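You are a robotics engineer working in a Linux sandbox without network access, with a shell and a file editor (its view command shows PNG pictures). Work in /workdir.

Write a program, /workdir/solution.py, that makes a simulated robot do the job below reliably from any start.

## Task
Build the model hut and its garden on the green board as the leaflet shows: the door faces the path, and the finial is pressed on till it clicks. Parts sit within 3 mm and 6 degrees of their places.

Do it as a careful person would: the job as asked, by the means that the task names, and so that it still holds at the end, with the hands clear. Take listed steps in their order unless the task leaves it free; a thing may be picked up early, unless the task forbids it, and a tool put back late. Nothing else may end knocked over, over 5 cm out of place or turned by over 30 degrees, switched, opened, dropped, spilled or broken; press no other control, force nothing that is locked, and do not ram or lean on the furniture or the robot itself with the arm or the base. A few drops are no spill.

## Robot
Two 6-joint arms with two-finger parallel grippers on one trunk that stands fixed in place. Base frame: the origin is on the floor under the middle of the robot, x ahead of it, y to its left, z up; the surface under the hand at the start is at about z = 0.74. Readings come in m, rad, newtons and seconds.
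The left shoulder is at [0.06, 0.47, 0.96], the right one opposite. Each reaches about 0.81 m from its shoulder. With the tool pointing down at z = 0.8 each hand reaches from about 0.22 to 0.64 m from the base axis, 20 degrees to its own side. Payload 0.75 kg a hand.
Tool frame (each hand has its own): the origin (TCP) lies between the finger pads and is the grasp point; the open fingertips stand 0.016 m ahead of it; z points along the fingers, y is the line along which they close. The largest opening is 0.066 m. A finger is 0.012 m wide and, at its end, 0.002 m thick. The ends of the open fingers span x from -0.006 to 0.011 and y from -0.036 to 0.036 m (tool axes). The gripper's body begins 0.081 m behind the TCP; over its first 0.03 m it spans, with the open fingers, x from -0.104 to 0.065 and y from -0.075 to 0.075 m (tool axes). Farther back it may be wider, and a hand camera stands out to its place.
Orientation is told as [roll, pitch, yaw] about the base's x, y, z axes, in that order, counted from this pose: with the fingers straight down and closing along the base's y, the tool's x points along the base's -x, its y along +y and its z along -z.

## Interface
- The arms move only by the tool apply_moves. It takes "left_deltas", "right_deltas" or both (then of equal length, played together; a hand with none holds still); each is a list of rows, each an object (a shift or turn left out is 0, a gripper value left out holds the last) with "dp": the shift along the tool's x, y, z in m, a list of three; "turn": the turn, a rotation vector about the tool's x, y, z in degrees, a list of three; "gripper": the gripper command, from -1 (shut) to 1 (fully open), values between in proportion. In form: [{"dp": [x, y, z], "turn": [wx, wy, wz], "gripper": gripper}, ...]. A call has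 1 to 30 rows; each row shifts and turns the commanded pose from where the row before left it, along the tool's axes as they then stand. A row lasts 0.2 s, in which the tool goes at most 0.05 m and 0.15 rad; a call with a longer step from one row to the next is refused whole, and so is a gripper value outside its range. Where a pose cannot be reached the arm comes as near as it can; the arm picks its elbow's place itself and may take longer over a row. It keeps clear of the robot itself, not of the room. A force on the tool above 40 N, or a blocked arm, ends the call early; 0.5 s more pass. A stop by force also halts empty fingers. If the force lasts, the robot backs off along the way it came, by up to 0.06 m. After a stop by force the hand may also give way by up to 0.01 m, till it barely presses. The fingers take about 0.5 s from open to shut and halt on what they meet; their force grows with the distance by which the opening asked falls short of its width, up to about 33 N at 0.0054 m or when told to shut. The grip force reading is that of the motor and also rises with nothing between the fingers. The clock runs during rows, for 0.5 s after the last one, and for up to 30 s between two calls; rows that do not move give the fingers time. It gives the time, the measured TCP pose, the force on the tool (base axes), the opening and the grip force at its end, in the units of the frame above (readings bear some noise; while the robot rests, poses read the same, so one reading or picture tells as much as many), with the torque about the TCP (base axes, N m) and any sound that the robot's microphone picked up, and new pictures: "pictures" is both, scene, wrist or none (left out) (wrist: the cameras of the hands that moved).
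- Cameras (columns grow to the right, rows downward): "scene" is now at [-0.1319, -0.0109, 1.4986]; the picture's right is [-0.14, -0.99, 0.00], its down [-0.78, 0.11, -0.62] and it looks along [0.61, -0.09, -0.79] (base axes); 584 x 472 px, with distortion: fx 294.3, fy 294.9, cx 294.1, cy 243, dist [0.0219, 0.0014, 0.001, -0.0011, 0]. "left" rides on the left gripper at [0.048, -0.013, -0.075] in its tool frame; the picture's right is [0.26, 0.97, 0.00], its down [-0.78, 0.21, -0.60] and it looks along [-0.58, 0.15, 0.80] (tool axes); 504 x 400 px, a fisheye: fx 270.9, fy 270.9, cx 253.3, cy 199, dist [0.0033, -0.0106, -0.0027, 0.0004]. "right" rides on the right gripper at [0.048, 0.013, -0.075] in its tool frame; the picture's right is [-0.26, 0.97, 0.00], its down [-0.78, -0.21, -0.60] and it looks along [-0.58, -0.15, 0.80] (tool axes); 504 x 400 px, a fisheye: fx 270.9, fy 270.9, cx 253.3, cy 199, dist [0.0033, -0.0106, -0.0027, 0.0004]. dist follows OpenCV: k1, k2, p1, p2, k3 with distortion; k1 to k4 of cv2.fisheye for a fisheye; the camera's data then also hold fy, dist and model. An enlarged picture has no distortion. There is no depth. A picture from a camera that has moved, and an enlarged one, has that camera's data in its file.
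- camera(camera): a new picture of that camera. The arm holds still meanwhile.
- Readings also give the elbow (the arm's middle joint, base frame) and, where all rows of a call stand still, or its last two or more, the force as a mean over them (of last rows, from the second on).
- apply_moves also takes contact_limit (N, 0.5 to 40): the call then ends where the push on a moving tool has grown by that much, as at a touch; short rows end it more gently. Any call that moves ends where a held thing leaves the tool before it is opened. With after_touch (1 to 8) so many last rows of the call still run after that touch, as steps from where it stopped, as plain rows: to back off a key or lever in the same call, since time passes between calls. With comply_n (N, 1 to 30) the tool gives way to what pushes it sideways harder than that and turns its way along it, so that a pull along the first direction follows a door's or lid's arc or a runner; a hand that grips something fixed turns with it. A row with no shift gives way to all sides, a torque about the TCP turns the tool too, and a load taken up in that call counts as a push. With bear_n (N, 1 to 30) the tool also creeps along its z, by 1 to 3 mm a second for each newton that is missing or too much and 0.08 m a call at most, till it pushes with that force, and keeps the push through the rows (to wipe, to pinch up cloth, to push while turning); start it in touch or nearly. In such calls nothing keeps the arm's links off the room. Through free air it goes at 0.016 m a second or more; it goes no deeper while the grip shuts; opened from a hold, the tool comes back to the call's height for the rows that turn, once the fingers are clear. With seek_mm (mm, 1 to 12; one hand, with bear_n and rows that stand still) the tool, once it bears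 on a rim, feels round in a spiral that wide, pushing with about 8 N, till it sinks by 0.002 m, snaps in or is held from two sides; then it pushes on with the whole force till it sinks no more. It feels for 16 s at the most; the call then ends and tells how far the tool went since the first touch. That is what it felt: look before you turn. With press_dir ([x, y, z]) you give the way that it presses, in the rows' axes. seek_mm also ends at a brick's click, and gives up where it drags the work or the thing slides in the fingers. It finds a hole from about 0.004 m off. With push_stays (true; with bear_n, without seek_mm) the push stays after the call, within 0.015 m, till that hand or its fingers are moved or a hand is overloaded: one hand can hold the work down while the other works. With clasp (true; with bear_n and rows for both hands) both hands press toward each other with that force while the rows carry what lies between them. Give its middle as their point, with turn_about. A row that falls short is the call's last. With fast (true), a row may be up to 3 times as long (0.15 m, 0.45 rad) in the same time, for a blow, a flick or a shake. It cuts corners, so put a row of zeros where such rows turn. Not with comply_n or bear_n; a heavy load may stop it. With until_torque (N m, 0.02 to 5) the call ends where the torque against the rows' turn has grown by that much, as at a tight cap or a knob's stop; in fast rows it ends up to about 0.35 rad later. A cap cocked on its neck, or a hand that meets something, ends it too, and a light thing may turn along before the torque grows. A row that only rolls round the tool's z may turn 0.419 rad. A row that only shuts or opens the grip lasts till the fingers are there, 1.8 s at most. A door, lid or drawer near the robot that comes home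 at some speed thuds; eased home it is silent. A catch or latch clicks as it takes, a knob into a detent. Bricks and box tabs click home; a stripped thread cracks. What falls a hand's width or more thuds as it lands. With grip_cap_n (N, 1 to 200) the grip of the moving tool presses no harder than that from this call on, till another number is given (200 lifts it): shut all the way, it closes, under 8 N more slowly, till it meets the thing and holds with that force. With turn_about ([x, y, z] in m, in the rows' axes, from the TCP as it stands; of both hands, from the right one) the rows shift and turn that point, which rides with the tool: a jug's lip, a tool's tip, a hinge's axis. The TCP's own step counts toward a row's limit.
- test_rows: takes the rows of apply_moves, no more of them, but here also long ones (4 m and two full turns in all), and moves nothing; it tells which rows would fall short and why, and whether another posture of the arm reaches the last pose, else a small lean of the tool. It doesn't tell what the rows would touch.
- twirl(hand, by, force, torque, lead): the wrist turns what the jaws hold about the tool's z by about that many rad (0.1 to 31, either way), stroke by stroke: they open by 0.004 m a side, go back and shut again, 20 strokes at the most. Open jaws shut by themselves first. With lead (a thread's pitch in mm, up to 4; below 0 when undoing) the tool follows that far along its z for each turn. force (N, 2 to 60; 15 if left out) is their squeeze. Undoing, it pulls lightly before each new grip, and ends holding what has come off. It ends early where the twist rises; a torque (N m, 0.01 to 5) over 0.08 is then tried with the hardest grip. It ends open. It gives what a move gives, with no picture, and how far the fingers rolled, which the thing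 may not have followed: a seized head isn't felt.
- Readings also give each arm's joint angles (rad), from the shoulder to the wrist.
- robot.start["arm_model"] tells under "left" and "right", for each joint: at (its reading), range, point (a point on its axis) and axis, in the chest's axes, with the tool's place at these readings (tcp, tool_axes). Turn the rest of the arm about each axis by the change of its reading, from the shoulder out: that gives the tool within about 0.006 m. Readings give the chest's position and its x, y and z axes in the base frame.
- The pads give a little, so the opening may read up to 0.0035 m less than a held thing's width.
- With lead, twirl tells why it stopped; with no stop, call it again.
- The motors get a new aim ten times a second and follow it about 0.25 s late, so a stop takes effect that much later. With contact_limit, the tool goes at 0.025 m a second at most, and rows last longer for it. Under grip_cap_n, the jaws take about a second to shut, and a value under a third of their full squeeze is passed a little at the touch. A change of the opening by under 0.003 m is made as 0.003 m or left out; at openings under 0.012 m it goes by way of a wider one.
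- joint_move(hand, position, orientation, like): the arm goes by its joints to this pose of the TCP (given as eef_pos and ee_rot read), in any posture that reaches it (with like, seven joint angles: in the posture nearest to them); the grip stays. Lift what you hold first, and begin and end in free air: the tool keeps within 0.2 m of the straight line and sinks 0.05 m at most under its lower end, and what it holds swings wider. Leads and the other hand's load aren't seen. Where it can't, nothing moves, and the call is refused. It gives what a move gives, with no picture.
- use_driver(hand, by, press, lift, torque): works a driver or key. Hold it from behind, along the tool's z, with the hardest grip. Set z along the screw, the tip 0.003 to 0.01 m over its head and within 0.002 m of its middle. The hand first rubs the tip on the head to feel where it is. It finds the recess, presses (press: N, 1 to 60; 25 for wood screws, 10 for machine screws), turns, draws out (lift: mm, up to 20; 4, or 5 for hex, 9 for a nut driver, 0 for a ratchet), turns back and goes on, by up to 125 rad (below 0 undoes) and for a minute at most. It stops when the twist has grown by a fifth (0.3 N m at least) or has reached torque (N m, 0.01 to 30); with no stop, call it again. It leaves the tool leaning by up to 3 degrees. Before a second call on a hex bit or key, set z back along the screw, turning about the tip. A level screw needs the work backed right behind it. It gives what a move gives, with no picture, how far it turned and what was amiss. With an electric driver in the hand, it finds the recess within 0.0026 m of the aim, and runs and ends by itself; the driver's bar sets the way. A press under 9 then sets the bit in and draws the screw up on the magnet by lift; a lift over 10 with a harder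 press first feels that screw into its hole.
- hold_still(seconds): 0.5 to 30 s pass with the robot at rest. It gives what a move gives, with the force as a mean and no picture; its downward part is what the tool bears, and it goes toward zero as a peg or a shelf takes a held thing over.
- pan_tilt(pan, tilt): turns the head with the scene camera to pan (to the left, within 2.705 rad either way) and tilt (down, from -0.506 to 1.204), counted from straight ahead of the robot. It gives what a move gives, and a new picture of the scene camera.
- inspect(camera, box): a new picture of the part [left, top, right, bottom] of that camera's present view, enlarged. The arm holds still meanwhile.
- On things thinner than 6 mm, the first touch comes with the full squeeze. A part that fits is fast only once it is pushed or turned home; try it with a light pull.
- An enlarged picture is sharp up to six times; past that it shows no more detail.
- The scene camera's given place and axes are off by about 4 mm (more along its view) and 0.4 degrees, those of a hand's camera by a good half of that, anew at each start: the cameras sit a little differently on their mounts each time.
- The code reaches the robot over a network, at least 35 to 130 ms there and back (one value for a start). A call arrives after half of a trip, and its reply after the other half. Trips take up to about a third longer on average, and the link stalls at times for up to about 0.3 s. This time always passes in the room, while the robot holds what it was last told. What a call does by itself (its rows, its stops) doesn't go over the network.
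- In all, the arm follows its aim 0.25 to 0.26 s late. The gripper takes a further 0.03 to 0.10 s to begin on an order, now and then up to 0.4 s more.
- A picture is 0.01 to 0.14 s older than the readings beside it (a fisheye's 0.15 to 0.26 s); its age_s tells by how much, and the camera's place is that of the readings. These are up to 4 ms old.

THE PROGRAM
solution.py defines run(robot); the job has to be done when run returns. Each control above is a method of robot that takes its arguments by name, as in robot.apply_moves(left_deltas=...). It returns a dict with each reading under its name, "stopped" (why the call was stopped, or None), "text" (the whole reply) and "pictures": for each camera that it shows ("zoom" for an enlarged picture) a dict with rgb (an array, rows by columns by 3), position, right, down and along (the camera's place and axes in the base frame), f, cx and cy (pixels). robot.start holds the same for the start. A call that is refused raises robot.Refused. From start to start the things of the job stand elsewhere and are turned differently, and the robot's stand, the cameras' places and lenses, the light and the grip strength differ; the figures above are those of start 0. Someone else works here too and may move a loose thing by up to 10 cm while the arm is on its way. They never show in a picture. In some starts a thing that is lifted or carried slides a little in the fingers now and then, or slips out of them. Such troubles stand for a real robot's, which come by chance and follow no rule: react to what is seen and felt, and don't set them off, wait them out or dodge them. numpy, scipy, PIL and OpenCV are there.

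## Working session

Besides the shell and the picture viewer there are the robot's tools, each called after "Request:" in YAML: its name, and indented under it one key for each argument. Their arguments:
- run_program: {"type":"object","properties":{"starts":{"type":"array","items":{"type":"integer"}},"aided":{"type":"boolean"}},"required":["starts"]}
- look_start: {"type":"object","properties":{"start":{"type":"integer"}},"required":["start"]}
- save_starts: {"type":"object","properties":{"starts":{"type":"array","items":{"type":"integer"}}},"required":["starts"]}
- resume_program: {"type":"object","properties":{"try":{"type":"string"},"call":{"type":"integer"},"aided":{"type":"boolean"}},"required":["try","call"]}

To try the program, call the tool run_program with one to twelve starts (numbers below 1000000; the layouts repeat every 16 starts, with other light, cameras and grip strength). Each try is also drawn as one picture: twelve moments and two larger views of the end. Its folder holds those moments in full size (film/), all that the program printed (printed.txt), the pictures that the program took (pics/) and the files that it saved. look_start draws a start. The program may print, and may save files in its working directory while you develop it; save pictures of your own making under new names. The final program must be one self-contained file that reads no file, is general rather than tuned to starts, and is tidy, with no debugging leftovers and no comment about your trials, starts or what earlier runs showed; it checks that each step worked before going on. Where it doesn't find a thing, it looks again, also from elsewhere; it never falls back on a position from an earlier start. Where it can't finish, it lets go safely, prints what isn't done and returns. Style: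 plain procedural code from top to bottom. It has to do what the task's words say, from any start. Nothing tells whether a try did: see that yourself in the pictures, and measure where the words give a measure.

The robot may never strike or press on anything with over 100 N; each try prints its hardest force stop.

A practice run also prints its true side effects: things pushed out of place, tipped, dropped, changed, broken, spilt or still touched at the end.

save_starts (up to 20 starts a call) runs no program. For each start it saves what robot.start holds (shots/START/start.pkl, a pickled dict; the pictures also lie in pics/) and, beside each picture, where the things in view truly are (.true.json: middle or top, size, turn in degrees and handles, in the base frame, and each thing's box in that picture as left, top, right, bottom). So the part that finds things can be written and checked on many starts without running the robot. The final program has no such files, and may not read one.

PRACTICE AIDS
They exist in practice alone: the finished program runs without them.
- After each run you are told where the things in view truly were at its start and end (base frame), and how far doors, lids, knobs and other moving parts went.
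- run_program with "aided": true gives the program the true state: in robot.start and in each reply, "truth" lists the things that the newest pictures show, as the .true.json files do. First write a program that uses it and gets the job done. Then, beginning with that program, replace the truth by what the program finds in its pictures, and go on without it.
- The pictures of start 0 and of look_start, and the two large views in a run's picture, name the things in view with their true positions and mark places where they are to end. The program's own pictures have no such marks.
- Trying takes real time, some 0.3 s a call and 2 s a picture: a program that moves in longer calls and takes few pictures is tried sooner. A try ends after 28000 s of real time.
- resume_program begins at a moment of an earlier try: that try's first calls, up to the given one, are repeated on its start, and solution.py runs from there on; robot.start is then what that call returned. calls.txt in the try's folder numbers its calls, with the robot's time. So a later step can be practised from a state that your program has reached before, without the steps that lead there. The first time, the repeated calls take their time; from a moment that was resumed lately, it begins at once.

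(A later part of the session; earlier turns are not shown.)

```bash
cd /workdir; cat src/c_arm.py src/e_find.py
```

```text
# ---------------------------------------------------------------- the arms

SIDES = ('left', 'right')
UPPER_ARM, ELBOW_SKEW, FOREARM, WRIST = np.hypot(0.05955, 0.3), np.arctan2(0.05955, 0.3), 0.3, 0.1998
TOOL_AXES = np.array([[0.0, 0, 1], [0, 1, 0], [-1, 0, 0]])
FINGERS_DOWN = np.diag([-1.0, 1, -1])
FINGERTIP = 16.5
FULL_OPENING = 66.0
STRETCH = 0.602  # the farthest that a wrist gets from its shoulder
ELBOW_STRETCHED = -1.14
PLINTH = np.array([0.19, 0.85])  # the arms keep out of the room behind this x and under this z
JOINTS_LOW = np.array([-2.2, -1.2, -1.5, -2.6, 0.25, -3.0])
JOINTS_HIGH = np.array([2.2, 1.2, 1.3, 2.6, 2.17, 3.0])
GIVE = np.array([5.5, 5.3, 6.2, 12.0, 12.0, 12.0]) * 1e-3  # rad that a joint yields for each N m


def chain(arm, q):
    """The tool's pose at these joint angles, and a point and the axis of each joint."""
    waist = rot_z(q[0])
    fore = waist @ rot_y(q[1] + q[2])
    elbow = arm['shoulder'] + (waist @ rot_y(q[1] + ELBOW_SKEW))[:, 2] * UPPER_ARM
    wrist = elbow + fore[:, 0] * FOREARM
    rolled = fore @ rot_x(q[3])
    R = rolled @ rot_y(q[4]) @ rot_x(q[5]) @ TOOL_AXES
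    points = np.array([arm['shoulder'], arm['shoulder'], elbow, wrist, wrist, wrist])
    axes = np.array([UP, waist[:, 1], waist[:, 1], fore[:, 0], rolled[:, 1], R[:, 2]])
    return pose(wrist + R[:, 2] * WRIST, R), points, axes


def tool_at(arm, q):
    return chain(arm, q)[0]


def joints_for(arm, T):
    """Joint angles for a tool pose, elbow up; a pose out of reach gives the stretched arm."""
    w = T[:3, 3] - T[:3, 2] * WRIST - arm['shoulder']
    out, far = np.hypot(w[0], w[1]), length(w)
    bent = np.arccos(min(1.0, (UPPER_ARM ** 2 + far ** 2 - FOREARM ** 2) / (2 * UPPER_ARM * far)))
    upper = np.arctan2(out, w[2]) - bent
    fore = np.arctan2(UPPER_ARM * np.cos(upper) - w[2], out - UPPER_ARM * np.sin(upper))
    waist = np.arctan2(w[1], w[0])
    M = (rot_z(waist) @ rot_y(fore)).T @ T[:3, :3] @ TOOL_AXES.T
    return np.array([waist, upper - ELBOW_SKEW, fore - upper + ELBOW_SKEW, np.arctan2(M[1, 0], -M[2, 0]),
                     np.arccos(np.clip(M[0, 0], -1, 1)), np.arctan2(M[0, 1], M[0, 2])])


def leeway(arm, T):
    """By what angle a true tool pose may change before a joint is at its limit or the arm is stretched."""
    q = joints_for(arm, T) - arm['offsets']
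    slack = STRETCH - length(T[:3, 3] - T[:3, 2] * WRIST - arm['shoulder'])
    return min((q - JOINTS_LOW).min(), (JOINTS_HIGH - q).min(), slack / WRIST)


def jacobian(arm, q, point):
    _, points, axes = chain(arm, q)
    return np.vstack([np.cross(axes, point - points).T, axes.T])


def friction_of(arm, q):
    """For each joint: how far its aim leads it on average, and by how much more or less it must to move it."""
    T, points, _ = chain(arm, q)
    upper, fore = np.maximum(((T[:3, 3] + points[3]) / 2 - points[1:3]) @ rot_z(q[0])[:, 0], 0.15)
    weight = 0.0 if arm['holds'] is None else WEIGHTS.get(arm['holds']['name'], 0.15)
    sag = np.array([0, -9 * upper, -4 * fore, 0, 0, 0]) * 1e-3 + GIVE * jacobian(arm, q, T[:3, 3])[2] * weight
    return sag, np.array([1.6, 30 * upper, 28 * fore, 1.2, 4.0, 1.0]) * 1e-3


def lead_of(arm, force, moment):
    """How far each joint's aim leads it, as the motors' torques tell; they are reported as a damped wrench."""
    effect = jacobian(arm, arm['q'], chain(arm, arm['q'])[1][3])
    wrench = np.concatenate([force, moment])
    damping = np.clip(0.0028 * np.linalg.solve(effect, wrench) * (1, 1, 1, 0, 0, 0), -1.5, 1.5)
    return -GIVE * (effect.T @ wrench + damping)


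def read_pose(reply, side):
    turn = Rotation.from_euler('xyz', reply[side + '_ee_rot']).as_matrix()
    return pose(reply[side + '_eef_pos'], turn @ FINGERS_DOWN)


def finger_solids(y):
    """One finger, its tip at y from the middle."""
    s = np.sign(y)
    blade = ([(a, y + s * b, FINGERTIP) for a in (-5, 5) for b in (0, 1.5)]
             + [(a, y + s * b, -38) for a in (-24, 16.5) for b in (5.5, 20)])
    return [hull(blade, 'dark'), box((-28, 25), (y + s * 5.5, y + s * 26), (-58, -38), 'dark'),
            box((-21, 18), (y + s * 7, y + s * 25), (-82, -58), 'dark')]


def palm_solids(side):
    y = -15 if side == 'left' else 15
    return [box((-24, 24), (-77, 77), (-110, -80), 'dark'), box((-36, 36), (-35, 35), (-110, -98), 'dark'),
            box((-30, 28), (-28, 28), (-230, -110), 'dark'), box((-107, -30), (-26, 26), (-142, -96), 'dark'),
            box((24, 66), span(y, 24), (-96, -70), 'dark')]


FINGERS = [shape(finger_solids(-1e-6)), shape(finger_solids(1e-6))]
LIMB = shape([box((-200, 25), (-35, 35), (-35, 35), 'dark')])


def hand_pieces(arm, opening):
    """The palm and both fingers, each with its pose in the tool's frame."""
    fingers = [(finger, pose((0, s * opening * MM / 2, 0))) for s, finger in zip((-1, 1), FINGERS)]
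    return [(arm['palm'], np.eye(4))] + fingers


def forearm_piece(arm, T):
    _, points, axes = chain(arm, joints_for(arm, T))
    return LIMB, inverse(T) @ pose(points[3], np.column_stack([axes[3], axes[4], np.cross(axes[3], axes[4])]))


# ---------------------------------------------------------------- what is believed, and how surely

def doubt(shift, turn, about=(0, 0, 0)):
    """How far a thing may be off along and about its own axes (mm, degrees), turning about a point of it."""
    spread = np.diag(np.concatenate([np.broadcast_to(shift, 3) * MM, np.broadcast_to(turn, 3) * DEG]))
    spread[:3, 3:] = np.cross(about, np.eye(3)).T @ spread[3:, 3:]
    return spread


def track(world, thing, spread):
    """Gives a thing six places in the covariance of all that is estimated."""
    thing['slot'] = slice(len(world['cover']), len(world['cover']) + 6)
    world['tracked'].append(thing)
    world['cover'] = block_diag(world['cover'], spread @ spread.T)
    return thing


def loosen(world, thing, spread):
    world['cover'][thing['slot'], thing['slot']] += spread @ spread.T


def fade(world, thing, kept):
    world['cover'][thing['slot']] *= kept
    world['cover'][:, thing['slot']] *= kept


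def put(world, thing, parent, T, spread):
    """Believes a thing anew to be at pose T in a parent."""
    thing['parent'], thing['T'] = parent, T
    fade(world, thing, 0.0)
    loosen(world, thing, spread)


def sway(world, thing):
    """How each estimated value moves a thing, as the shift and turn that it gives the room's origin."""
    effect = np.zeros((6, len(world['cover'])))
    while thing is not None:
        if 'offsets' in thing:
            effect[:, thing['slot']] = jacobian(thing, thing['q'] + thing['offsets'], np.zeros(3))
        elif 'slot' in thing:
            effect[:, thing['slot']] = adjoint(placed(thing))
        thing = thing['parent']
    return effect


def attach(world, thing, parent):
    """From now on the thing rides on the parent."""
    T = placed(thing)
    change = np.eye(len(world['cover']))
    change[thing['slot']] = adjoint(inverse(T)) @ (sway(world, thing) - sway(world, parent))
    world['cover'] = change @ world['cover'] @ change.T
    thing['parent'], thing['T'] = parent, T if parent is None else inverse(placed(parent)) @ T


def snapshot(world):
    return [thing['offsets' if 'offsets' in thing else 'T'] for thing in world['tracked']]


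def nudge(world, homes, step):
    """Sets all estimates a step away from a snapshot."""
    for thing, home in zip(world['tracked'], homes):
        if 'offsets' in thing:
            thing['offsets'] = home + step[thing['slot']]
            thing['T'] = tool_at(thing, thing['q'] + thing['offsets'])
        else:
            thing['T'] = home @ step_pose(step[thing['slot']])


def remember(world):
    return snapshot(world), world['cover'].copy()


def recall(world, belief):
    nudge(world, belief[0], np.zeros(len(belief[1])))
    world['cover'] = belief[1].copy()


WOBBLE = doubt(0.35, 0.08)


def note(world, arm, T):
    """Takes in a new reading of a tool's pose. What the joint offsets leave unexplained fades with the way gone."""
    step = step_of(inverse(arm['read']) @ T)
    kept = np.exp(-length(step[:3]) / 0.06 - length(step[3:]) / 0.4)
    arm['hand']['T'] = step_pose(kept * step_of(arm['hand']['T']))
    fade(world, arm['hand'], kept)
    loosen(world, arm['hand'], WOBBLE * np.sqrt(1 - kept ** 2))
    loosen(world, arm, np.eye(6) * 2e-4 * (1 - kept))
    arm['read'], arm['q'] = T, joints_for(arm, T)
    arm['T'] = tool_at(arm, arm['q'] + arm['offsets'])


def make_arm(world, side, start):
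    """An arm's readings are off by an offset in each joint; its camera sits a little off its given place."""
    T = read_pose(start, side)
    arm = body(side, T=T)
    arm.update(shoulder=np.array(start['chest position']) + start['arm_model'][side]['point'][1], read=T,
               offsets=np.zeros(6), lead=np.zeros(6), opening=start[side + '_gripper_width'] / MM,
               palm=shape(palm_solids(side)), holds=None)
    arm['q'] = joints_for(arm, T)
    track(world, arm, np.diag([0.016, 0.008, 0.008, 0.04, 0.03, 0.035]))
    arm['hand'] = track(world, body(side + ' hand', parent=arm), WOBBLE)
    mount = inverse(T) @ given_pose(start['pictures'][side])
    arm['camera'] = track(world, body(side, T=mount, parent=arm['hand']), doubt((1.8, 1.8, 2.5), 0.25))
    arm['camera'].update(given=mount, whole=make_view(start['pictures'][side], arm['camera']))
    return arm


# ---------------------------------------------------------------- finding things

RESTING = doubt((0.2, 0.2, 0.1), (0.05, 0.05, 0.1))
WORK_MIDDLE = np.array([0.45, 0.0, TABLE_Z])
HEAD_TILT = 0.9


def add_thing(world, name, form, parent=None, T=None, spread=RESTING):
    thing = track(world, body(name, form, T, parent), spread)
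    thing.update(found=False, share=0.0, count=0)
    world['things'].append(thing)
    return thing


def make_world(robot):
    world = {'robot': robot, 'cover': np.zeros((0, 0)), 'tracked': [], 'things': [], 'sounds': '', 'drawn': False}
    world['arms'] = [make_arm(world, side, robot.start) for side in SIDES]
    world['head'] = track(world, body('scene'), doubt((3, 3, 6), 0.4))
    world['board'] = add_thing(world, 'board', shape(board_solids(), block(260, 200, LAWN)))
    world['leaflet'] = add_thing(world, 'leaflet', shape(leaflet_solids()))
    world['trays'] = [add_thing(world, 'rack', tray_shape(rack_solids())),
                      add_thing(world, 'tray', tray_shape(stand_solids()))]
    loose = doubt((0.6, 0.6, 0.1), 0.3)
    world['parts'] = [add_thing(world, name, SHAPES[name], tray, pose(np.array([x, y, TRAY_FLOOR]) * MM), loose)
                      for tray, packed in zip(world['trays'], (RACK, TRAY)) for name, x, y in packed]
    for part in world['parts']:
        part['sunk'] = 0.0 if part['name'] in ROUND and part['name'] != 'trunk' else 0.013
        part['packed'] = make_step(part['name'], part['parent'], part['T'], part['sunk'])
    return world


def family(world, thing):
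    return [other for other in world['things'] if rides_on(other, thing)]


def set_found(world, thing, found):
    for other in family(world, thing):
        other['found'] = found


def turns_of(thing):
    """The ways in which a thing may stand upright on the table."""
    period = SYMMETRY.get(thing['name'], 2 * np.pi)
    count = max(1, int(np.ceil(period * min(thing['reach'], 0.1) / 0.013)))
    return [pose((0, 0, TABLE_Z), rot_z(period * k / count)) for k in range(count)]


def floor_at(world, places):
    """How far above the table the surface lies at these places: a tray's floor or the lawn."""
    rise = np.zeros(len(places))
    for thing, height in zip(world['trays'] + [world['board']], (TRAY_FLOOR, TRAY_FLOOR, LAWN)):
        if thing['found']:
            over = np.all(np.abs(carry(inverse(placed(thing)), places)[:, :2]) < thing['skin'][:, :2].max(0), -1)
            rise[over] = height * MM
    return rise


def scan(world, view, thing, stances, centre, radius):
    """Slides a thing over a disc of the table in each stance; gives its likeliest poses, the best first."""
    pixel = length(centre - placed(view['camera'])[:3, 3]) / view['focal'][0]
    step = max(1.8 * pixel, min(thing['reach'], 0.15) / 14)
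    grid = np.mgrid[-radius:radius:step, -radius:radius:step, 0:1].reshape(3, -1).T
    grid = grid[length(grid) < radius] + centre * (1, 1, 0)
    grid[:, 2] = floor_at(world, grid)
    grid = grid[np.all(np.abs(pixels(view, grid + TABLE_Z * UP) / view['size'] - 0.5) < 0.5, -1)]
    seen_at = on_level(view, view['centre'], TABLE_Z) * (1, 1, 0)
    clear = {**view, 'hidden': 0 * view['hidden']}
    guesses = []
    for stance in stances:
        thing['parent'], thing['T'] = None, shifted(stance, seen_at)
        edges = expected_edges(clear, family(world, thing), spacing=4.0)
        order = np.random.default_rng(1).permutation(np.flatnonzero(edges['coloured']))
        points, places = edge_places(edges) - seen_at, grid
        for count, finer in ((24, 3), (120, 1)):
            pick = order[:count]
            if len(pick) < 6 or len(places) == 0:
                break
            spots = pixels(view, places[:, None] + points[pick])
            width = max(1.5, step / pixel * finer / 3)
            score = agreement(view, spots, edges['across'][pick], edges['change'][pick], width).mean(1)
            best = np.argsort(-score)[:40]
            if finer == 1:
                guesses += [(score[k], shifted(stance, places[k])) for k in best]
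            places = (places[best, None] + np.mgrid[-1:2, -1:2, 0:1].reshape(3, -1).T * step / finer).reshape(-1, 3)
    poses, others = [], without(known(world), *family(world, thing))
    for _, T in sorted(guesses, key=lambda guess: -guess[0])[:400]:
        new = all(length((T - other)[:3, 3]) > 3 * step or length(vector_of(T[:3, :3].T @ other[:3, :3])) > 0.6
                  for other in poses)
        if new and len(poses) < 4 and all(gap_between(thing, other, inverse(placed(other)) @ T, 0) > -8 * MM
                                          for other in others):
            poses.append(T)
    return poses


def find(world, camera, thing, stances, centre, radius, least=0.55):
    """Seeks a thing around a spot. Each likely pose is checked in an enlarged picture, and the best is kept."""
    set_found(world, thing, False)
    attach(world, thing, None)
    start = remember(world)
    best = least, start
    overview = take(world, camera, centre, radius + min(thing['reach'], 0.05))
    for T in scan(world, overview, thing, stances, centre, radius):
        recall(world, start)
        put(world, thing, None, T, adjoint(pose(turn=T[:3, :3].T)) @ doubt((4, 4, 0.2), (0.05, 0.05, 3)))
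        view = take(world, camera, middle_of(thing), thing['reach'] + 0.02)
        if fit(world, [view], known(world) + family(world, thing), [thing], best[0]):
            best = thing['share'], remember(world)
            if best[0] > 0.8:
                break
    recall(world, best[1])
    set_found(world, thing, best[1] is not start)
    return thing['found']


def aim_head(world, pan, tilt):
    picture = world['robot'].pan_tilt(pan=pan, tilt=tilt)['pictures']['scene']
    head = world['head']
    put(world, head, None, given_pose(picture), doubt((3, 3, 6), 0.4))
    head.update(given=given_pose(picture), whole=make_view(picture, head))


def survey(world):
    """Finds the board, the trays with their parts and the leaflet; the head turns aside for what isn't ahead."""
    needed = [world['board']] + world['trays']
    for pan in (0.0, 0.45, -0.45):
        missing = [thing for thing in needed if not thing['found']]
        if missing:
            aim_head(world, pan, HEAD_TILT)
        for thing in missing:
            find(world, world['head'], thing, turns_of(thing), WORK_MIDDLE + (0, 0.5 * pan, 0), 0.6 - 0.4 * abs(pan))
    aim_head(world, 0.0, HEAD_TILT)
    facing = [pose((0, 0, TABLE_Z), rot_z(a * DEG)) for a in range(-120, -59, 4)]
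    find(world, world['head'], world['leaflet'], facing, WORK_MIDDLE + (0.25, 0, 0), 0.35, 0.2)
    return all(thing['found'] for thing in needed)
```

```bash
cd /workdir; cat src/d_see.py
```

```text
# ---------------------------------------------------------------- cameras

def given_pose(picture):
    axes = np.array([picture['right'], picture['down'], picture['along']], float).T
    u, _, v = np.linalg.svd(axes)
    return pose(picture['position'], u @ v)


def make_view(picture, camera):
    rgb = np.asarray(picture['rgb'], np.float32)
    return {'camera': camera, 'rgb': rgb, 'log': np.log(cv2.GaussianBlur(rgb, (0, 0), 0.7) + 10),
            'focal': np.array([picture['f'], picture.get('fy', picture['f'])]),
            'centre': np.array([picture['cx'], picture['cy']]), 'lens': picture.get('model'),
            'dist': picture.get('dist'), 'size': np.array(rgb.shape[1::-1]),
            'hidden': np.zeros(rgb.shape[:2], np.uint8), 'blurred': {}}


def bend(view, x, y, z):
    """Camera coordinates to the picture plane, with the lens's distortion."""
    k = view['dist']
    if view['lens'] == 'fisheye':
        r = np.hypot(x, y) + 1e-12
        a = np.arctan2(r, z)
        b = np.minimum(a, 1.3) ** 2
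        scale = a * (1 + b * (k[0] + b * (k[1] + b * (k[2] + b * k[3])))) / r
        return np.stack([x * scale, y * scale], -1)
    z = np.maximum(z, 1e-3)
    x, y = x / z, y / z
    if view['lens'] == 'radial':
        b = x * x + y * y
        scale = 1 + b * (k[0] + b * (k[1] + b * k[4]))
        x, y = (x * scale + 2 * k[2] * x * y + k[3] * (b + 2 * x * x),
                y * scale + k[2] * (b + 2 * y * y) + 2 * k[3] * x * y)
    return np.stack([x, y], -1)


def pixels(view, points):
    local = carry(inverse(placed(view['camera'])), points)
    return bend(view, local[..., 0], local[..., 1], local[..., 2]) * view['focal'] + view['centre']


def rays(view, spots):
    want = (np.asarray(spots, float) - view['centre']) / view['focal']
    flat = want.copy()
    for _ in range(1 if view['lens'] is None else 5):
        if view['lens'] == 'fisheye':
            a = length(flat)[..., None] + 1e-12
            local = np.concatenate([flat * np.sin(a) / a, np.cos(a)], -1)
        else:
            local = np.concatenate([flat, np.ones_like(flat[..., :1])], -1)
        flat = flat + want - bend(view, local[..., 0], local[..., 1], local[..., 2])
    return unit(local) @ placed(view['camera'])[:3, :3].T


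def on_level(view, spots, z):
    eye, way = placed(view['camera'])[:3, 3], rays(view, spots)
    return eye + way * ((z - eye[2]) / way[..., 2])[..., None]


def sample(image, spots):
    spots = np.asarray(spots, np.float32)
    if spots.size == 0:
        return np.zeros(spots.shape[:-1] + image.shape[2:])
    grid = spots.reshape(len(spots), -1, 2)
    found = [cv2.remap(image, grid[k:k + 30000], None, cv2.INTER_LINEAR, borderMode=cv2.BORDER_REPLICATE)
             for k in range(0, len(grid), 30000)]
    return np.concatenate(found).reshape(spots.shape[:-1] + image.shape[2:])


def in_sight(view, spots, margin=3):
    inside = np.all((spots > margin) & (spots < view['size'] - 1 - margin), -1)
    return inside & (sample(view['hidden'], spots) == 0)


def hide(view, points, grow):
    """Masks the outline of these points, grown by so many pixels."""
    local = carry(inverse(placed(view['camera'])), points)
    points = points[local[:, 2] > 0.3 * length(local)]
    if len(points) > 2:
        outline = cv2.convexHull(np.clip(pixels(view, points), -4000, 4000).astype(np.int32))
        cv2.fillConvexPoly(view['hidden'], outline, 1)
        cv2.polylines(view['hidden'], [outline], True, 1, int(np.clip(2 * grow, 1, 200)))


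def hide_arms(world, view):
    eye = placed(view['camera'])[:3, 3]
    along = np.linspace(0, 1, 8)[:, None, None]
    for arm in world['arms']:
        own = rides_on(view['camera'], arm)
        T = placed(arm['hand'])
        unsure = np.sqrt(world['cover'][arm['slot'], arm['slot']].trace()) * 0.1 + 1.5 * MM
        for piece, at in hand_pieces(arm, arm['opening']):
            for solid in piece['solids'][:1 if own and piece is arm['palm'] else None]:
                ends = solid['edges'][:, :2]
                points = carry(T @ at, (ends[:, 0] * along + ends[:, 1] * (1 - along)).reshape(-1, 3))
                near = max(length(points - eye).mean(), 0.06)
                hide(view, points, 2 + view['focal'][0] * (0.8 * MM if own else unsure) / near)
        if not own:
            _, joints, _ = chain(arm, arm['q'] + arm['offsets'])
            for a, b in ((joints[1], joints[2]), (joints[2], joints[3]), (joints[3], joints[3] + 0.03 * T[:3, 2])):
                points = np.linspace(a, b, 8)
                hide(view, points, view['focal'][0] * 0.055 / length(points - eye).min())
    if view['lens'] == 'fisheye':
        view['hidden'] |= cv2.dilate((view['rgb'].max(2) < 4).astype(np.uint8), np.ones((9, 9)))


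def take(world, camera, point=None, radius=None):
    """A new picture of a camera; with a point, an enlarged one of what lies within a radius of it."""
    if point is None:
        picture = world['robot'].camera(camera=camera['name'])['pictures'][camera['name']]
    else:
        whole = camera['whole']
        half = radius * whole['focal'][0] / length(point - placed(camera)[:3, 3])
        half = np.clip(half, whole['size'][0] / 13, whole['size'][1] / 2 - 2)
        spot = np.clip(pixels(whole, point), half, whole['size'] - 1 - half)
        frame = [int(round(edge)) for edge in (*(spot - half), *(spot + half))]
        picture = world['robot'].inspect(camera=camera['name'], box=frame)['pictures']['zoom']
    given = camera['given']
    if camera['parent'] is not None:
        arm = camera['parent']['parent']
        note(world, arm, shifted(arm['read'], picture['position'] - (arm['read'] @ given)[:3, 3]))
        given = arm['read'] @ given
    view = make_view(picture, body('lens', T=inverse(given) @ given_pose(picture), parent=camera))
    hide_arms(world, view)
    return view


# ---------------------------------------------------------------- what a camera should see

def cast(things, eye, ways):
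    """For each ray: the distance to the first solid, its stuff and its normal there."""
    far = np.full(len(ways), 9.0)
    stuff = np.zeros(len(ways), int)
    normal = np.tile(UP, (len(ways), 1))
    for thing in things:
        T = placed(thing)
        start, local = carry(inverse(T), eye), ways @ T[:3, :3]
        for solid in thing['solids']:
            to = solid['middle'] - start
            along = local @ to
            near = np.flatnonzero((to @ to - along ** 2 < solid['reach'] ** 2) & (along > -solid['reach']))
            if len(near) == 0:
                continue
            way = local[near] + 1e-12
            t, hit, face = cast_hull(solid, start, way) if 'planes' in solid else cast_cone(solid, start, way)
            hit &= (t > 0) & (t < far[near])
            far[near[hit]] = t[hit]
            stuff[near[hit]] = STUFFS.index(solid['stuff'])
            normal[near[hit]] = face[hit] @ T[:3, :3].T
    return far, stuff, normal


def cast_hull(solid, start, way):
    planes = solid['planes']
    rate = way @ planes[:, :3].T
    t = -(planes[:, :3] @ start + planes[:, 3]) / rate
    entering = np.where(rate < 0, t, -9.0)
    first = entering.max(1)
    return first, first < np.where(rate >= 0, t, 9.0).min(1), planes[entering.argmax(1), :3]


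def cast_cone(solid, start, way):
    x, y, r0, z0, r1, z1 = solid['cone']
    slope = (r1 - r0) / (z1 - z0)
    off, r = start[:2] - (x, y), r0 + slope * (start[2] - z0)
    ends = np.sort((np.array([z0, z1]) - start[2]) / way[:, 2:], 1)
    a = (way[:, :2] ** 2).sum(1) - (slope * way[:, 2]) ** 2
    b = way[:, :2] @ off - slope * way[:, 2] * r
    c = off @ off - r * r
    cap = a * ends[:, 0] ** 2 + 2 * b * ends[:, 0] + c <= 0
    root = b * b - a * c
    t = np.where(cap, ends[:, 0], (-b - np.sqrt(np.abs(root))) / a)
    side = unit(np.column_stack([unit(off + t[:, None] * way[:, :2]), np.full(len(t), -slope)]))
    hit = cap | ((root >= 0) & (t >= ends[:, 0]) & (t <= ends[:, 1]))
    return t, hit, np.where(cap[:, None], -np.sign(way[:, 2:]) * UP, side)


def edge_points(solid, eye, spacing):
    """Points on a solid's edges and outline: rows of (point, tangent, one normal, the other normal)."""
    rows = [np.zeros((0, 4, 3))]
    lines = list(solid.get('edges', []))
    if 'cone' in solid:
        x, y, r0, z0, r1, z1 = solid['cone']
        for r, z, one, other in solid['rings']:
            count = int(np.clip(2 * np.pi * r / spacing, 12, 120))
            a = (np.arange(count) + 0.5) * 2 * np.pi / count
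            out = np.column_stack([np.cos(a), np.sin(a), 0 * a])
            rows.append(np.stack([out * r + (x, y, z), np.cross(UP, out), out * one[0] + UP * one[1],
                                  out * other[0] + UP * other[1]], 1))
        off = eye[:2] - (x, y)
        graze = (r0 + (r1 - r0) / (z1 - z0) * (eye[2] - z0)) / (length(off) + 1e-9)
        if abs(graze) < 1 and not solid['flat']:
            for a in np.arctan2(off[1], off[0]) + np.arccos(graze) * np.array([-1, 1]):
                out = np.array([np.cos(a), np.sin(a), 0])
                lines.append([out * r0 + (x, y, z0), out * r1 + (x, y, z1), -out, out])
    for a, b, one, other in lines:
        count = int(np.clip(np.round(length(b - a) / spacing), 0, 40))
        part = np.empty((count, 4, 3))
        part[:, 0] = a + np.outer((np.arange(count) + 0.5) / max(count, 1), b - a)
        part[:, 1:] = unit(b - a), one, other
        rows.append(part)
    return np.concatenate(rows)


TONE = np.array([[0.577, 0.577, 0.577], [1.77, -1.77, 0.0], [1.02, 1.02, -2.04]])
TONES = np.log(np.array([COLOURS[name] for name in STUFFS]) + 10.0) @ TONE.T
SIDE_TONE = np.array([-0.8, 0.2, 0.35])


def in_frame(view, things):
    """The things that may show in a view."""
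    ways = rays(view, view['size'] * np.array([(0.5, 0.5), (0, 0), (0, 1), (1, 0), (1, 1)]))
    wide = np.arccos((ways[1:] @ ways[0]).min())
    middles = [middle_of(thing) - placed(view['camera'])[:3, 3] for thing in things]
    return [thing for thing, middle in zip(things, middles)
            if np.arccos(0.9999 * unit(middle) @ ways[0])
            < wide + np.arcsin(min(1.0, thing['reach'] / length(middle))) + 0.03]


def expected_edges(view, things, others=(), spacing=7.0):
    """The edges of the things that this view should show, with the change of colour across each."""
    eye = placed(view['camera'])[:3, 3]
    local, owner, own, flat = [np.zeros((0, 4, 3))], [], [], []
    for index, thing in enumerate(things):
        from_eye = carry(inverse(placed(thing)), eye)
        for solid in thing['solids']:
            gap = spacing * max(length(solid['middle'] - from_eye), 0.05) / view['focal'][0]
            rows = edge_points(solid, from_eye, min(gap, 0.6 * solid['reach']))
            local.append(rows)
            owner += [index] * len(rows)
            own += [STUFFS.index(solid['stuff'])] * len(rows)
            flat += [solid['flat']] * len(rows)
    local, owner, own, flat = np.concatenate(local), np.array(owner, int), np.array(own, int), np.array(flat, bool)
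    poses = np.array([placed(thing) for thing in things]).reshape(-1, 4, 4)[owner]
    turned_rows = np.einsum('nij,nkj->nki', poses[:, :3, :3], local)
    points = turned_rows[:, 0] + poses[:, :3, 3]
    facing = np.einsum('nki,ni->nk', turned_rows[:, 2:], unit(eye - points))
    crease = (facing.min(1) > 0) & ~flat
    sharp = (turned_rows[:, 2] * turned_rows[:, 3]).sum(1) < 0.85
    spots = pixels(view, points)
    tangent = pixels(view, points + 1e-4 * turned_rows[:, 1]) - spots
    keep = (facing.max(1) > 0) & (sharp | ~crease) & in_sight(view, spots)
    shown = length(tangent) * length(points - eye) / (1e-4 * view['focal'][0])
    keep = np.flatnonzero(keep & (shown > 0.15) & (1.3 * shown > np.arange(len(shown)) * 0.618 % 1))
    across = unit(tangent[keep])[:, ::-1] * (1, -1)
    probes = spots[keep, None] + across[:, None] * np.array([-2.6, -0.8, 0, 0.8, 2.6])[:, None]
    far, stuff, normal = cast(list(things) + list(others), eye, rays(view, probes).reshape(-1, 3))
    far, stuff, normal = far.reshape(-1, 5), stuff.reshape(-1, 5), normal.reshape(-1, 5, 3)
    good = far[:, 2] > length(points[keep] - eye) - 0.7 * MM
    good &= (stuff[:, 0] == stuff[:, 1]) & (stuff[:, 3] == stuff[:, 4])
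    good &= (stuff[:, 1] == own[keep]) | (stuff[:, 3] == own[keep])
    coloured = stuff[:, 1] != stuff[:, 3]
    plain = ((normal[:, 0] * normal[:, 1]).sum(1) > 0.9) & ((normal[:, 3] * normal[:, 4]).sum(1) > 0.9)
    good &= np.where(coloured, ~crease[keep], plain & ((normal[:, 1] * normal[:, 3]).sum(1) < 0.85))
    tones = TONES[stuff] + SIDE_TONE * (1 - np.maximum(normal[..., 2:], 0))
    change = tones[:, 4] - tones[:, 0]
    keep = keep[good]
    return {'view': view, 'things': list(things), 'owner': owner[keep], 'local': local[keep, 0], 'across': across[good],
            'change': change[good], 'coloured': coloured[good],
            'grain': np.hypot(1.0, 0.45 * MM * view['focal'][0] / length(points[keep] - eye))}


# ---------------------------------------------------------------- fitting the belief to the pictures

def edge_places(edges):
    poses = np.array([placed(thing) for thing in edges['things']]).reshape(-1, 4, 4)[edges['owner']]
    return np.einsum('nij,nj->ni', poses[:, :3, :3], edges['local']) + poses[:, :3, 3]


def edge_motion(world, edges, spread):
    """Where the edge points lie in the picture, and how each column of the spread moves them."""
    view, points = edges['view'], edge_places(edges)
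    spots = pixels(view, points)
    slope = np.stack([pixels(view, points + 1e-5 * axis) - spots for axis in np.eye(3)], -1) / 1e-5
    slope = np.concatenate([slope, np.cross(points[:, None], slope)], -1)
    motion = np.zeros((len(points), 2, spread.shape[1]))
    own = sway(world, view['camera'])
    for index, thing in enumerate(edges['things']):
        mine = edges['owner'] == index
        motion[mine] = slope[mine] @ ((sway(world, thing) - own) @ spread)
    return spots, motion


def likeness(found, change):
    """From 0 to 1: how well the change of colour found across an edge suits the one expected, shade allowed for."""
    change = change + np.clip(found - change, (-0.5, 0, 0), (0.5, 0, 0))
    strength = length(found) + 1e-6
    suit = np.maximum((found * unit(change)).sum(-1) / strength, 0)
    return suit ** 3 * (1 - np.exp(-(strength / (0.3 * length(change) + 0.07)) ** 2))


def match(edges, spots, reach, any_edge):
    """Seeks each edge across its expected place; gives the offsets in pixels and how sure each is.
    An edge that doesn't show the expected colours counts only with the weight any_edge."""
    view, across = edges['view'], edges['across']
    reach = np.ceil(reach * np.median(edges['grain']))
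    steps = np.arange(-reach - 2, reach + 2.01, 0.5)
    line = spots[:, None] + across[:, None] * steps[:, None]
    side = across[:, None, ::-1] * (1.5, -1.5)
    logs = (sample(view['log'], line - side) + sample(view['log'], line) + sample(view['log'], line + side)) / 3
    tones, bright = logs @ TONE.T, np.exp(logs)
    found = (tones[:, 6:] - tones[:, :-6])[:, 1:-1]
    like = np.maximum(likeness(found, edges['change'][:, None]) * edges['coloured'][:, None],
                      any_edge * (1 - np.exp(-(length(found) / 0.2) ** 2)))
    sharp = length(bright[:, 4:-2] - bright[:, 2:-4])
    peak = (sharp[:, 1:-1] >= sharp[:, :-2]) & (sharp[:, 1:-1] > sharp[:, 2:]) & in_sight(view, line[:, 4:-4])
    steep = np.sqrt(sharp[:, 1:-1] / (sharp[:, 1:-1].max(1, keepdims=True) + 1e-6))
    best = (like * peak * steep * np.exp(-0.7 * (steps[4:-4] / reach) ** 2)).argmax(1)
    n = np.arange(len(best))
    a, b, c = sharp[n, best], sharp[n, best + 1], sharp[n, best + 2]
    return steps[4:-4][best] + np.clip(0.25 * (a - c) / (a - 2 * b + c - 1e-9), -0.25, 0.25), (like * peak)[n, best]


def agreement(view, spots, across, change, width):
    """From 0 to 1 for each spot: how well a blurred picture shows the expected change of colour there."""
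    width = round(width, 1)
    if width not in view['blurred']:
        view['blurred'][width] = (cv2.GaussianBlur(view['log'], (0, 0), 0.5 * width) @ TONE.T).astype(np.float32)
    blurred = view['blurred'][width]
    found = sample(blurred, spots + across * width) - sample(blurred, spots - across * width)
    suit = np.clip((found * change).sum(-1) / (0.8 * length(change) ** 2 + 0.05), 0, 1) * likeness(found, change)
    return np.where(in_sight(view, spots), suit, 0.15)


def search(world, groups, spread, tries=400):
    """Random search, coarse to fine, for the step that lays the colour edges best on the pictures."""
    random = np.random.default_rng(1)
    sets, rows = [], [np.zeros((0, spread.shape[1]))]
    for edges in groups:
        spots, motion = edge_motion(world, edges, spread)
        unsure = length(np.einsum('ni,nij->nj', edges['across'], motion)) > 1.2 * edges['grain']
        pick = random.permutation(np.flatnonzero(edges['coloured'] & unsure))[:200]
        if len(pick) > 5:
            sets.append((edges, pick, spots[pick], motion[pick]))
            rows.append(motion[pick].reshape(2 * len(pick), -1) / np.sqrt(len(pick)))
    _, sizes, ways = np.linalg.svd(np.concatenate(rows), full_matrices=False)
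    ways = ways[sizes > 0.6][:9]
    if len(ways) == 0:
        return np.zeros(spread.shape[1])
    middle, scatter = np.zeros(len(ways)), 1.2 * np.eye(len(ways))
    for level in range(6):
        noise = random.standard_normal((tries * (4 if level == 0 else 1), len(ways)))
        noise[0] = 0
        guesses = middle + noise @ scatter.T
        score = -0.2 * (guesses ** 2).sum(1)
        for edges, pick, spots, motion in sets:
            across, motion = edges['across'][pick], motion @ ways.T
            width = np.clip(0.4 * np.median(length(np.einsum('ni,nij->nj', across, motion @ scatter))), 1.5, 8.0)
            at = spots + (guesses @ motion.reshape(-1, len(ways)).T).reshape(len(guesses), -1, 2)
            score += agreement(edges['view'], at, across, edges['change'][pick], width).sum(1)
        best = guesses[np.argsort(-score)[:tries // 16]]
        middle = 0.5 * (best[0] + best.mean(0))
        scatter = np.linalg.cholesky(np.atleast_2d(np.cov(best.T)) + 0.08 * scatter @ scatter.T)
    return middle @ ways


def all_edges(world, views, things, spacing):
    groups = [expected_edges(view, in_frame(view, things), in_frame(view, without(known(world), *things)), spacing)
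              for view in views]
    return [edges for edges in groups if len(edges['owner'])]


def known(world):
    return [thing for thing in world['things'] if thing['found']]


def fit(world, views, things, needed=(), least=0.5):
    """Moves the estimates till the edges of the things lie on the pictures, and notes for each thing
    how many of its colour edges were in sight and what share was found. Keeps the result only if the needed show."""
    homes = snapshot(world)
    values, ways = np.linalg.eigh(world['cover'])
    spread = ways * np.sqrt(np.maximum(values, 0))
    guess = search(world, all_edges(world, views, things, 11.0), spread)
    for stage, reach in enumerate((4.0, 2.5, 1.7, 1.3)):
        nudge(world, homes, spread @ guess)
        if stage % 2 == 0:
            groups = all_edges(world, views, things, 7.0)
        rows, misses, trust = [np.zeros((0, len(spread)))], [np.zeros(0)], [np.zeros(0)]
        for edges in groups:
            spots, motion = edge_motion(world, edges, spread)
            edges['miss'], edges['like'] = match(edges, spots, reach, 0.3 * (stage > 1))
            rows.append(np.einsum('ni,nij->nj', edges['across'] / edges['grain'][:, None], motion))
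            misses.append(edges['miss'] / edges['grain'])
            trust.append(edges['like'])
        rows, misses, trust = np.concatenate(rows), np.concatenate(misses), np.concatenate(trust)
        step = np.zeros(len(spread))
        for scale in reach * np.array([0.7, 0.5, 0.35, 0.3]):
            weight = 0.6 * trust / (1 + ((misses - rows @ step) / scale) ** 2) ** 1.5
            normal = rows.T @ (rows * weight[:, None]) + np.eye(len(spread))
            step = np.linalg.solve(normal, rows.T @ (weight * misses) - guess)
        guess = guess + step
    for thing in world['things']:
        hits = [np.zeros(0)] + [(np.minimum(edges['like'] / 0.45, 1) * (np.abs(edges['miss']) < 0.9 * edges['grain']))[
            edges['coloured'] & (edges['owner'] == index)] for edges in groups
            for index, other in enumerate(edges['things']) if rides_on(other, thing)]
        hits = np.concatenate(hits)
        thing['count'], thing['share'] = len(hits), hits.sum() / max(len(hits), 1)
    good = all(thing['count'] >= 8 and thing['share'] >= least for thing in needed)
    nudge(world, homes, spread @ guess * good)
    if good:
        world['cover'] = spread @ np.linalg.solve(normal, spread.T)
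    return good
```

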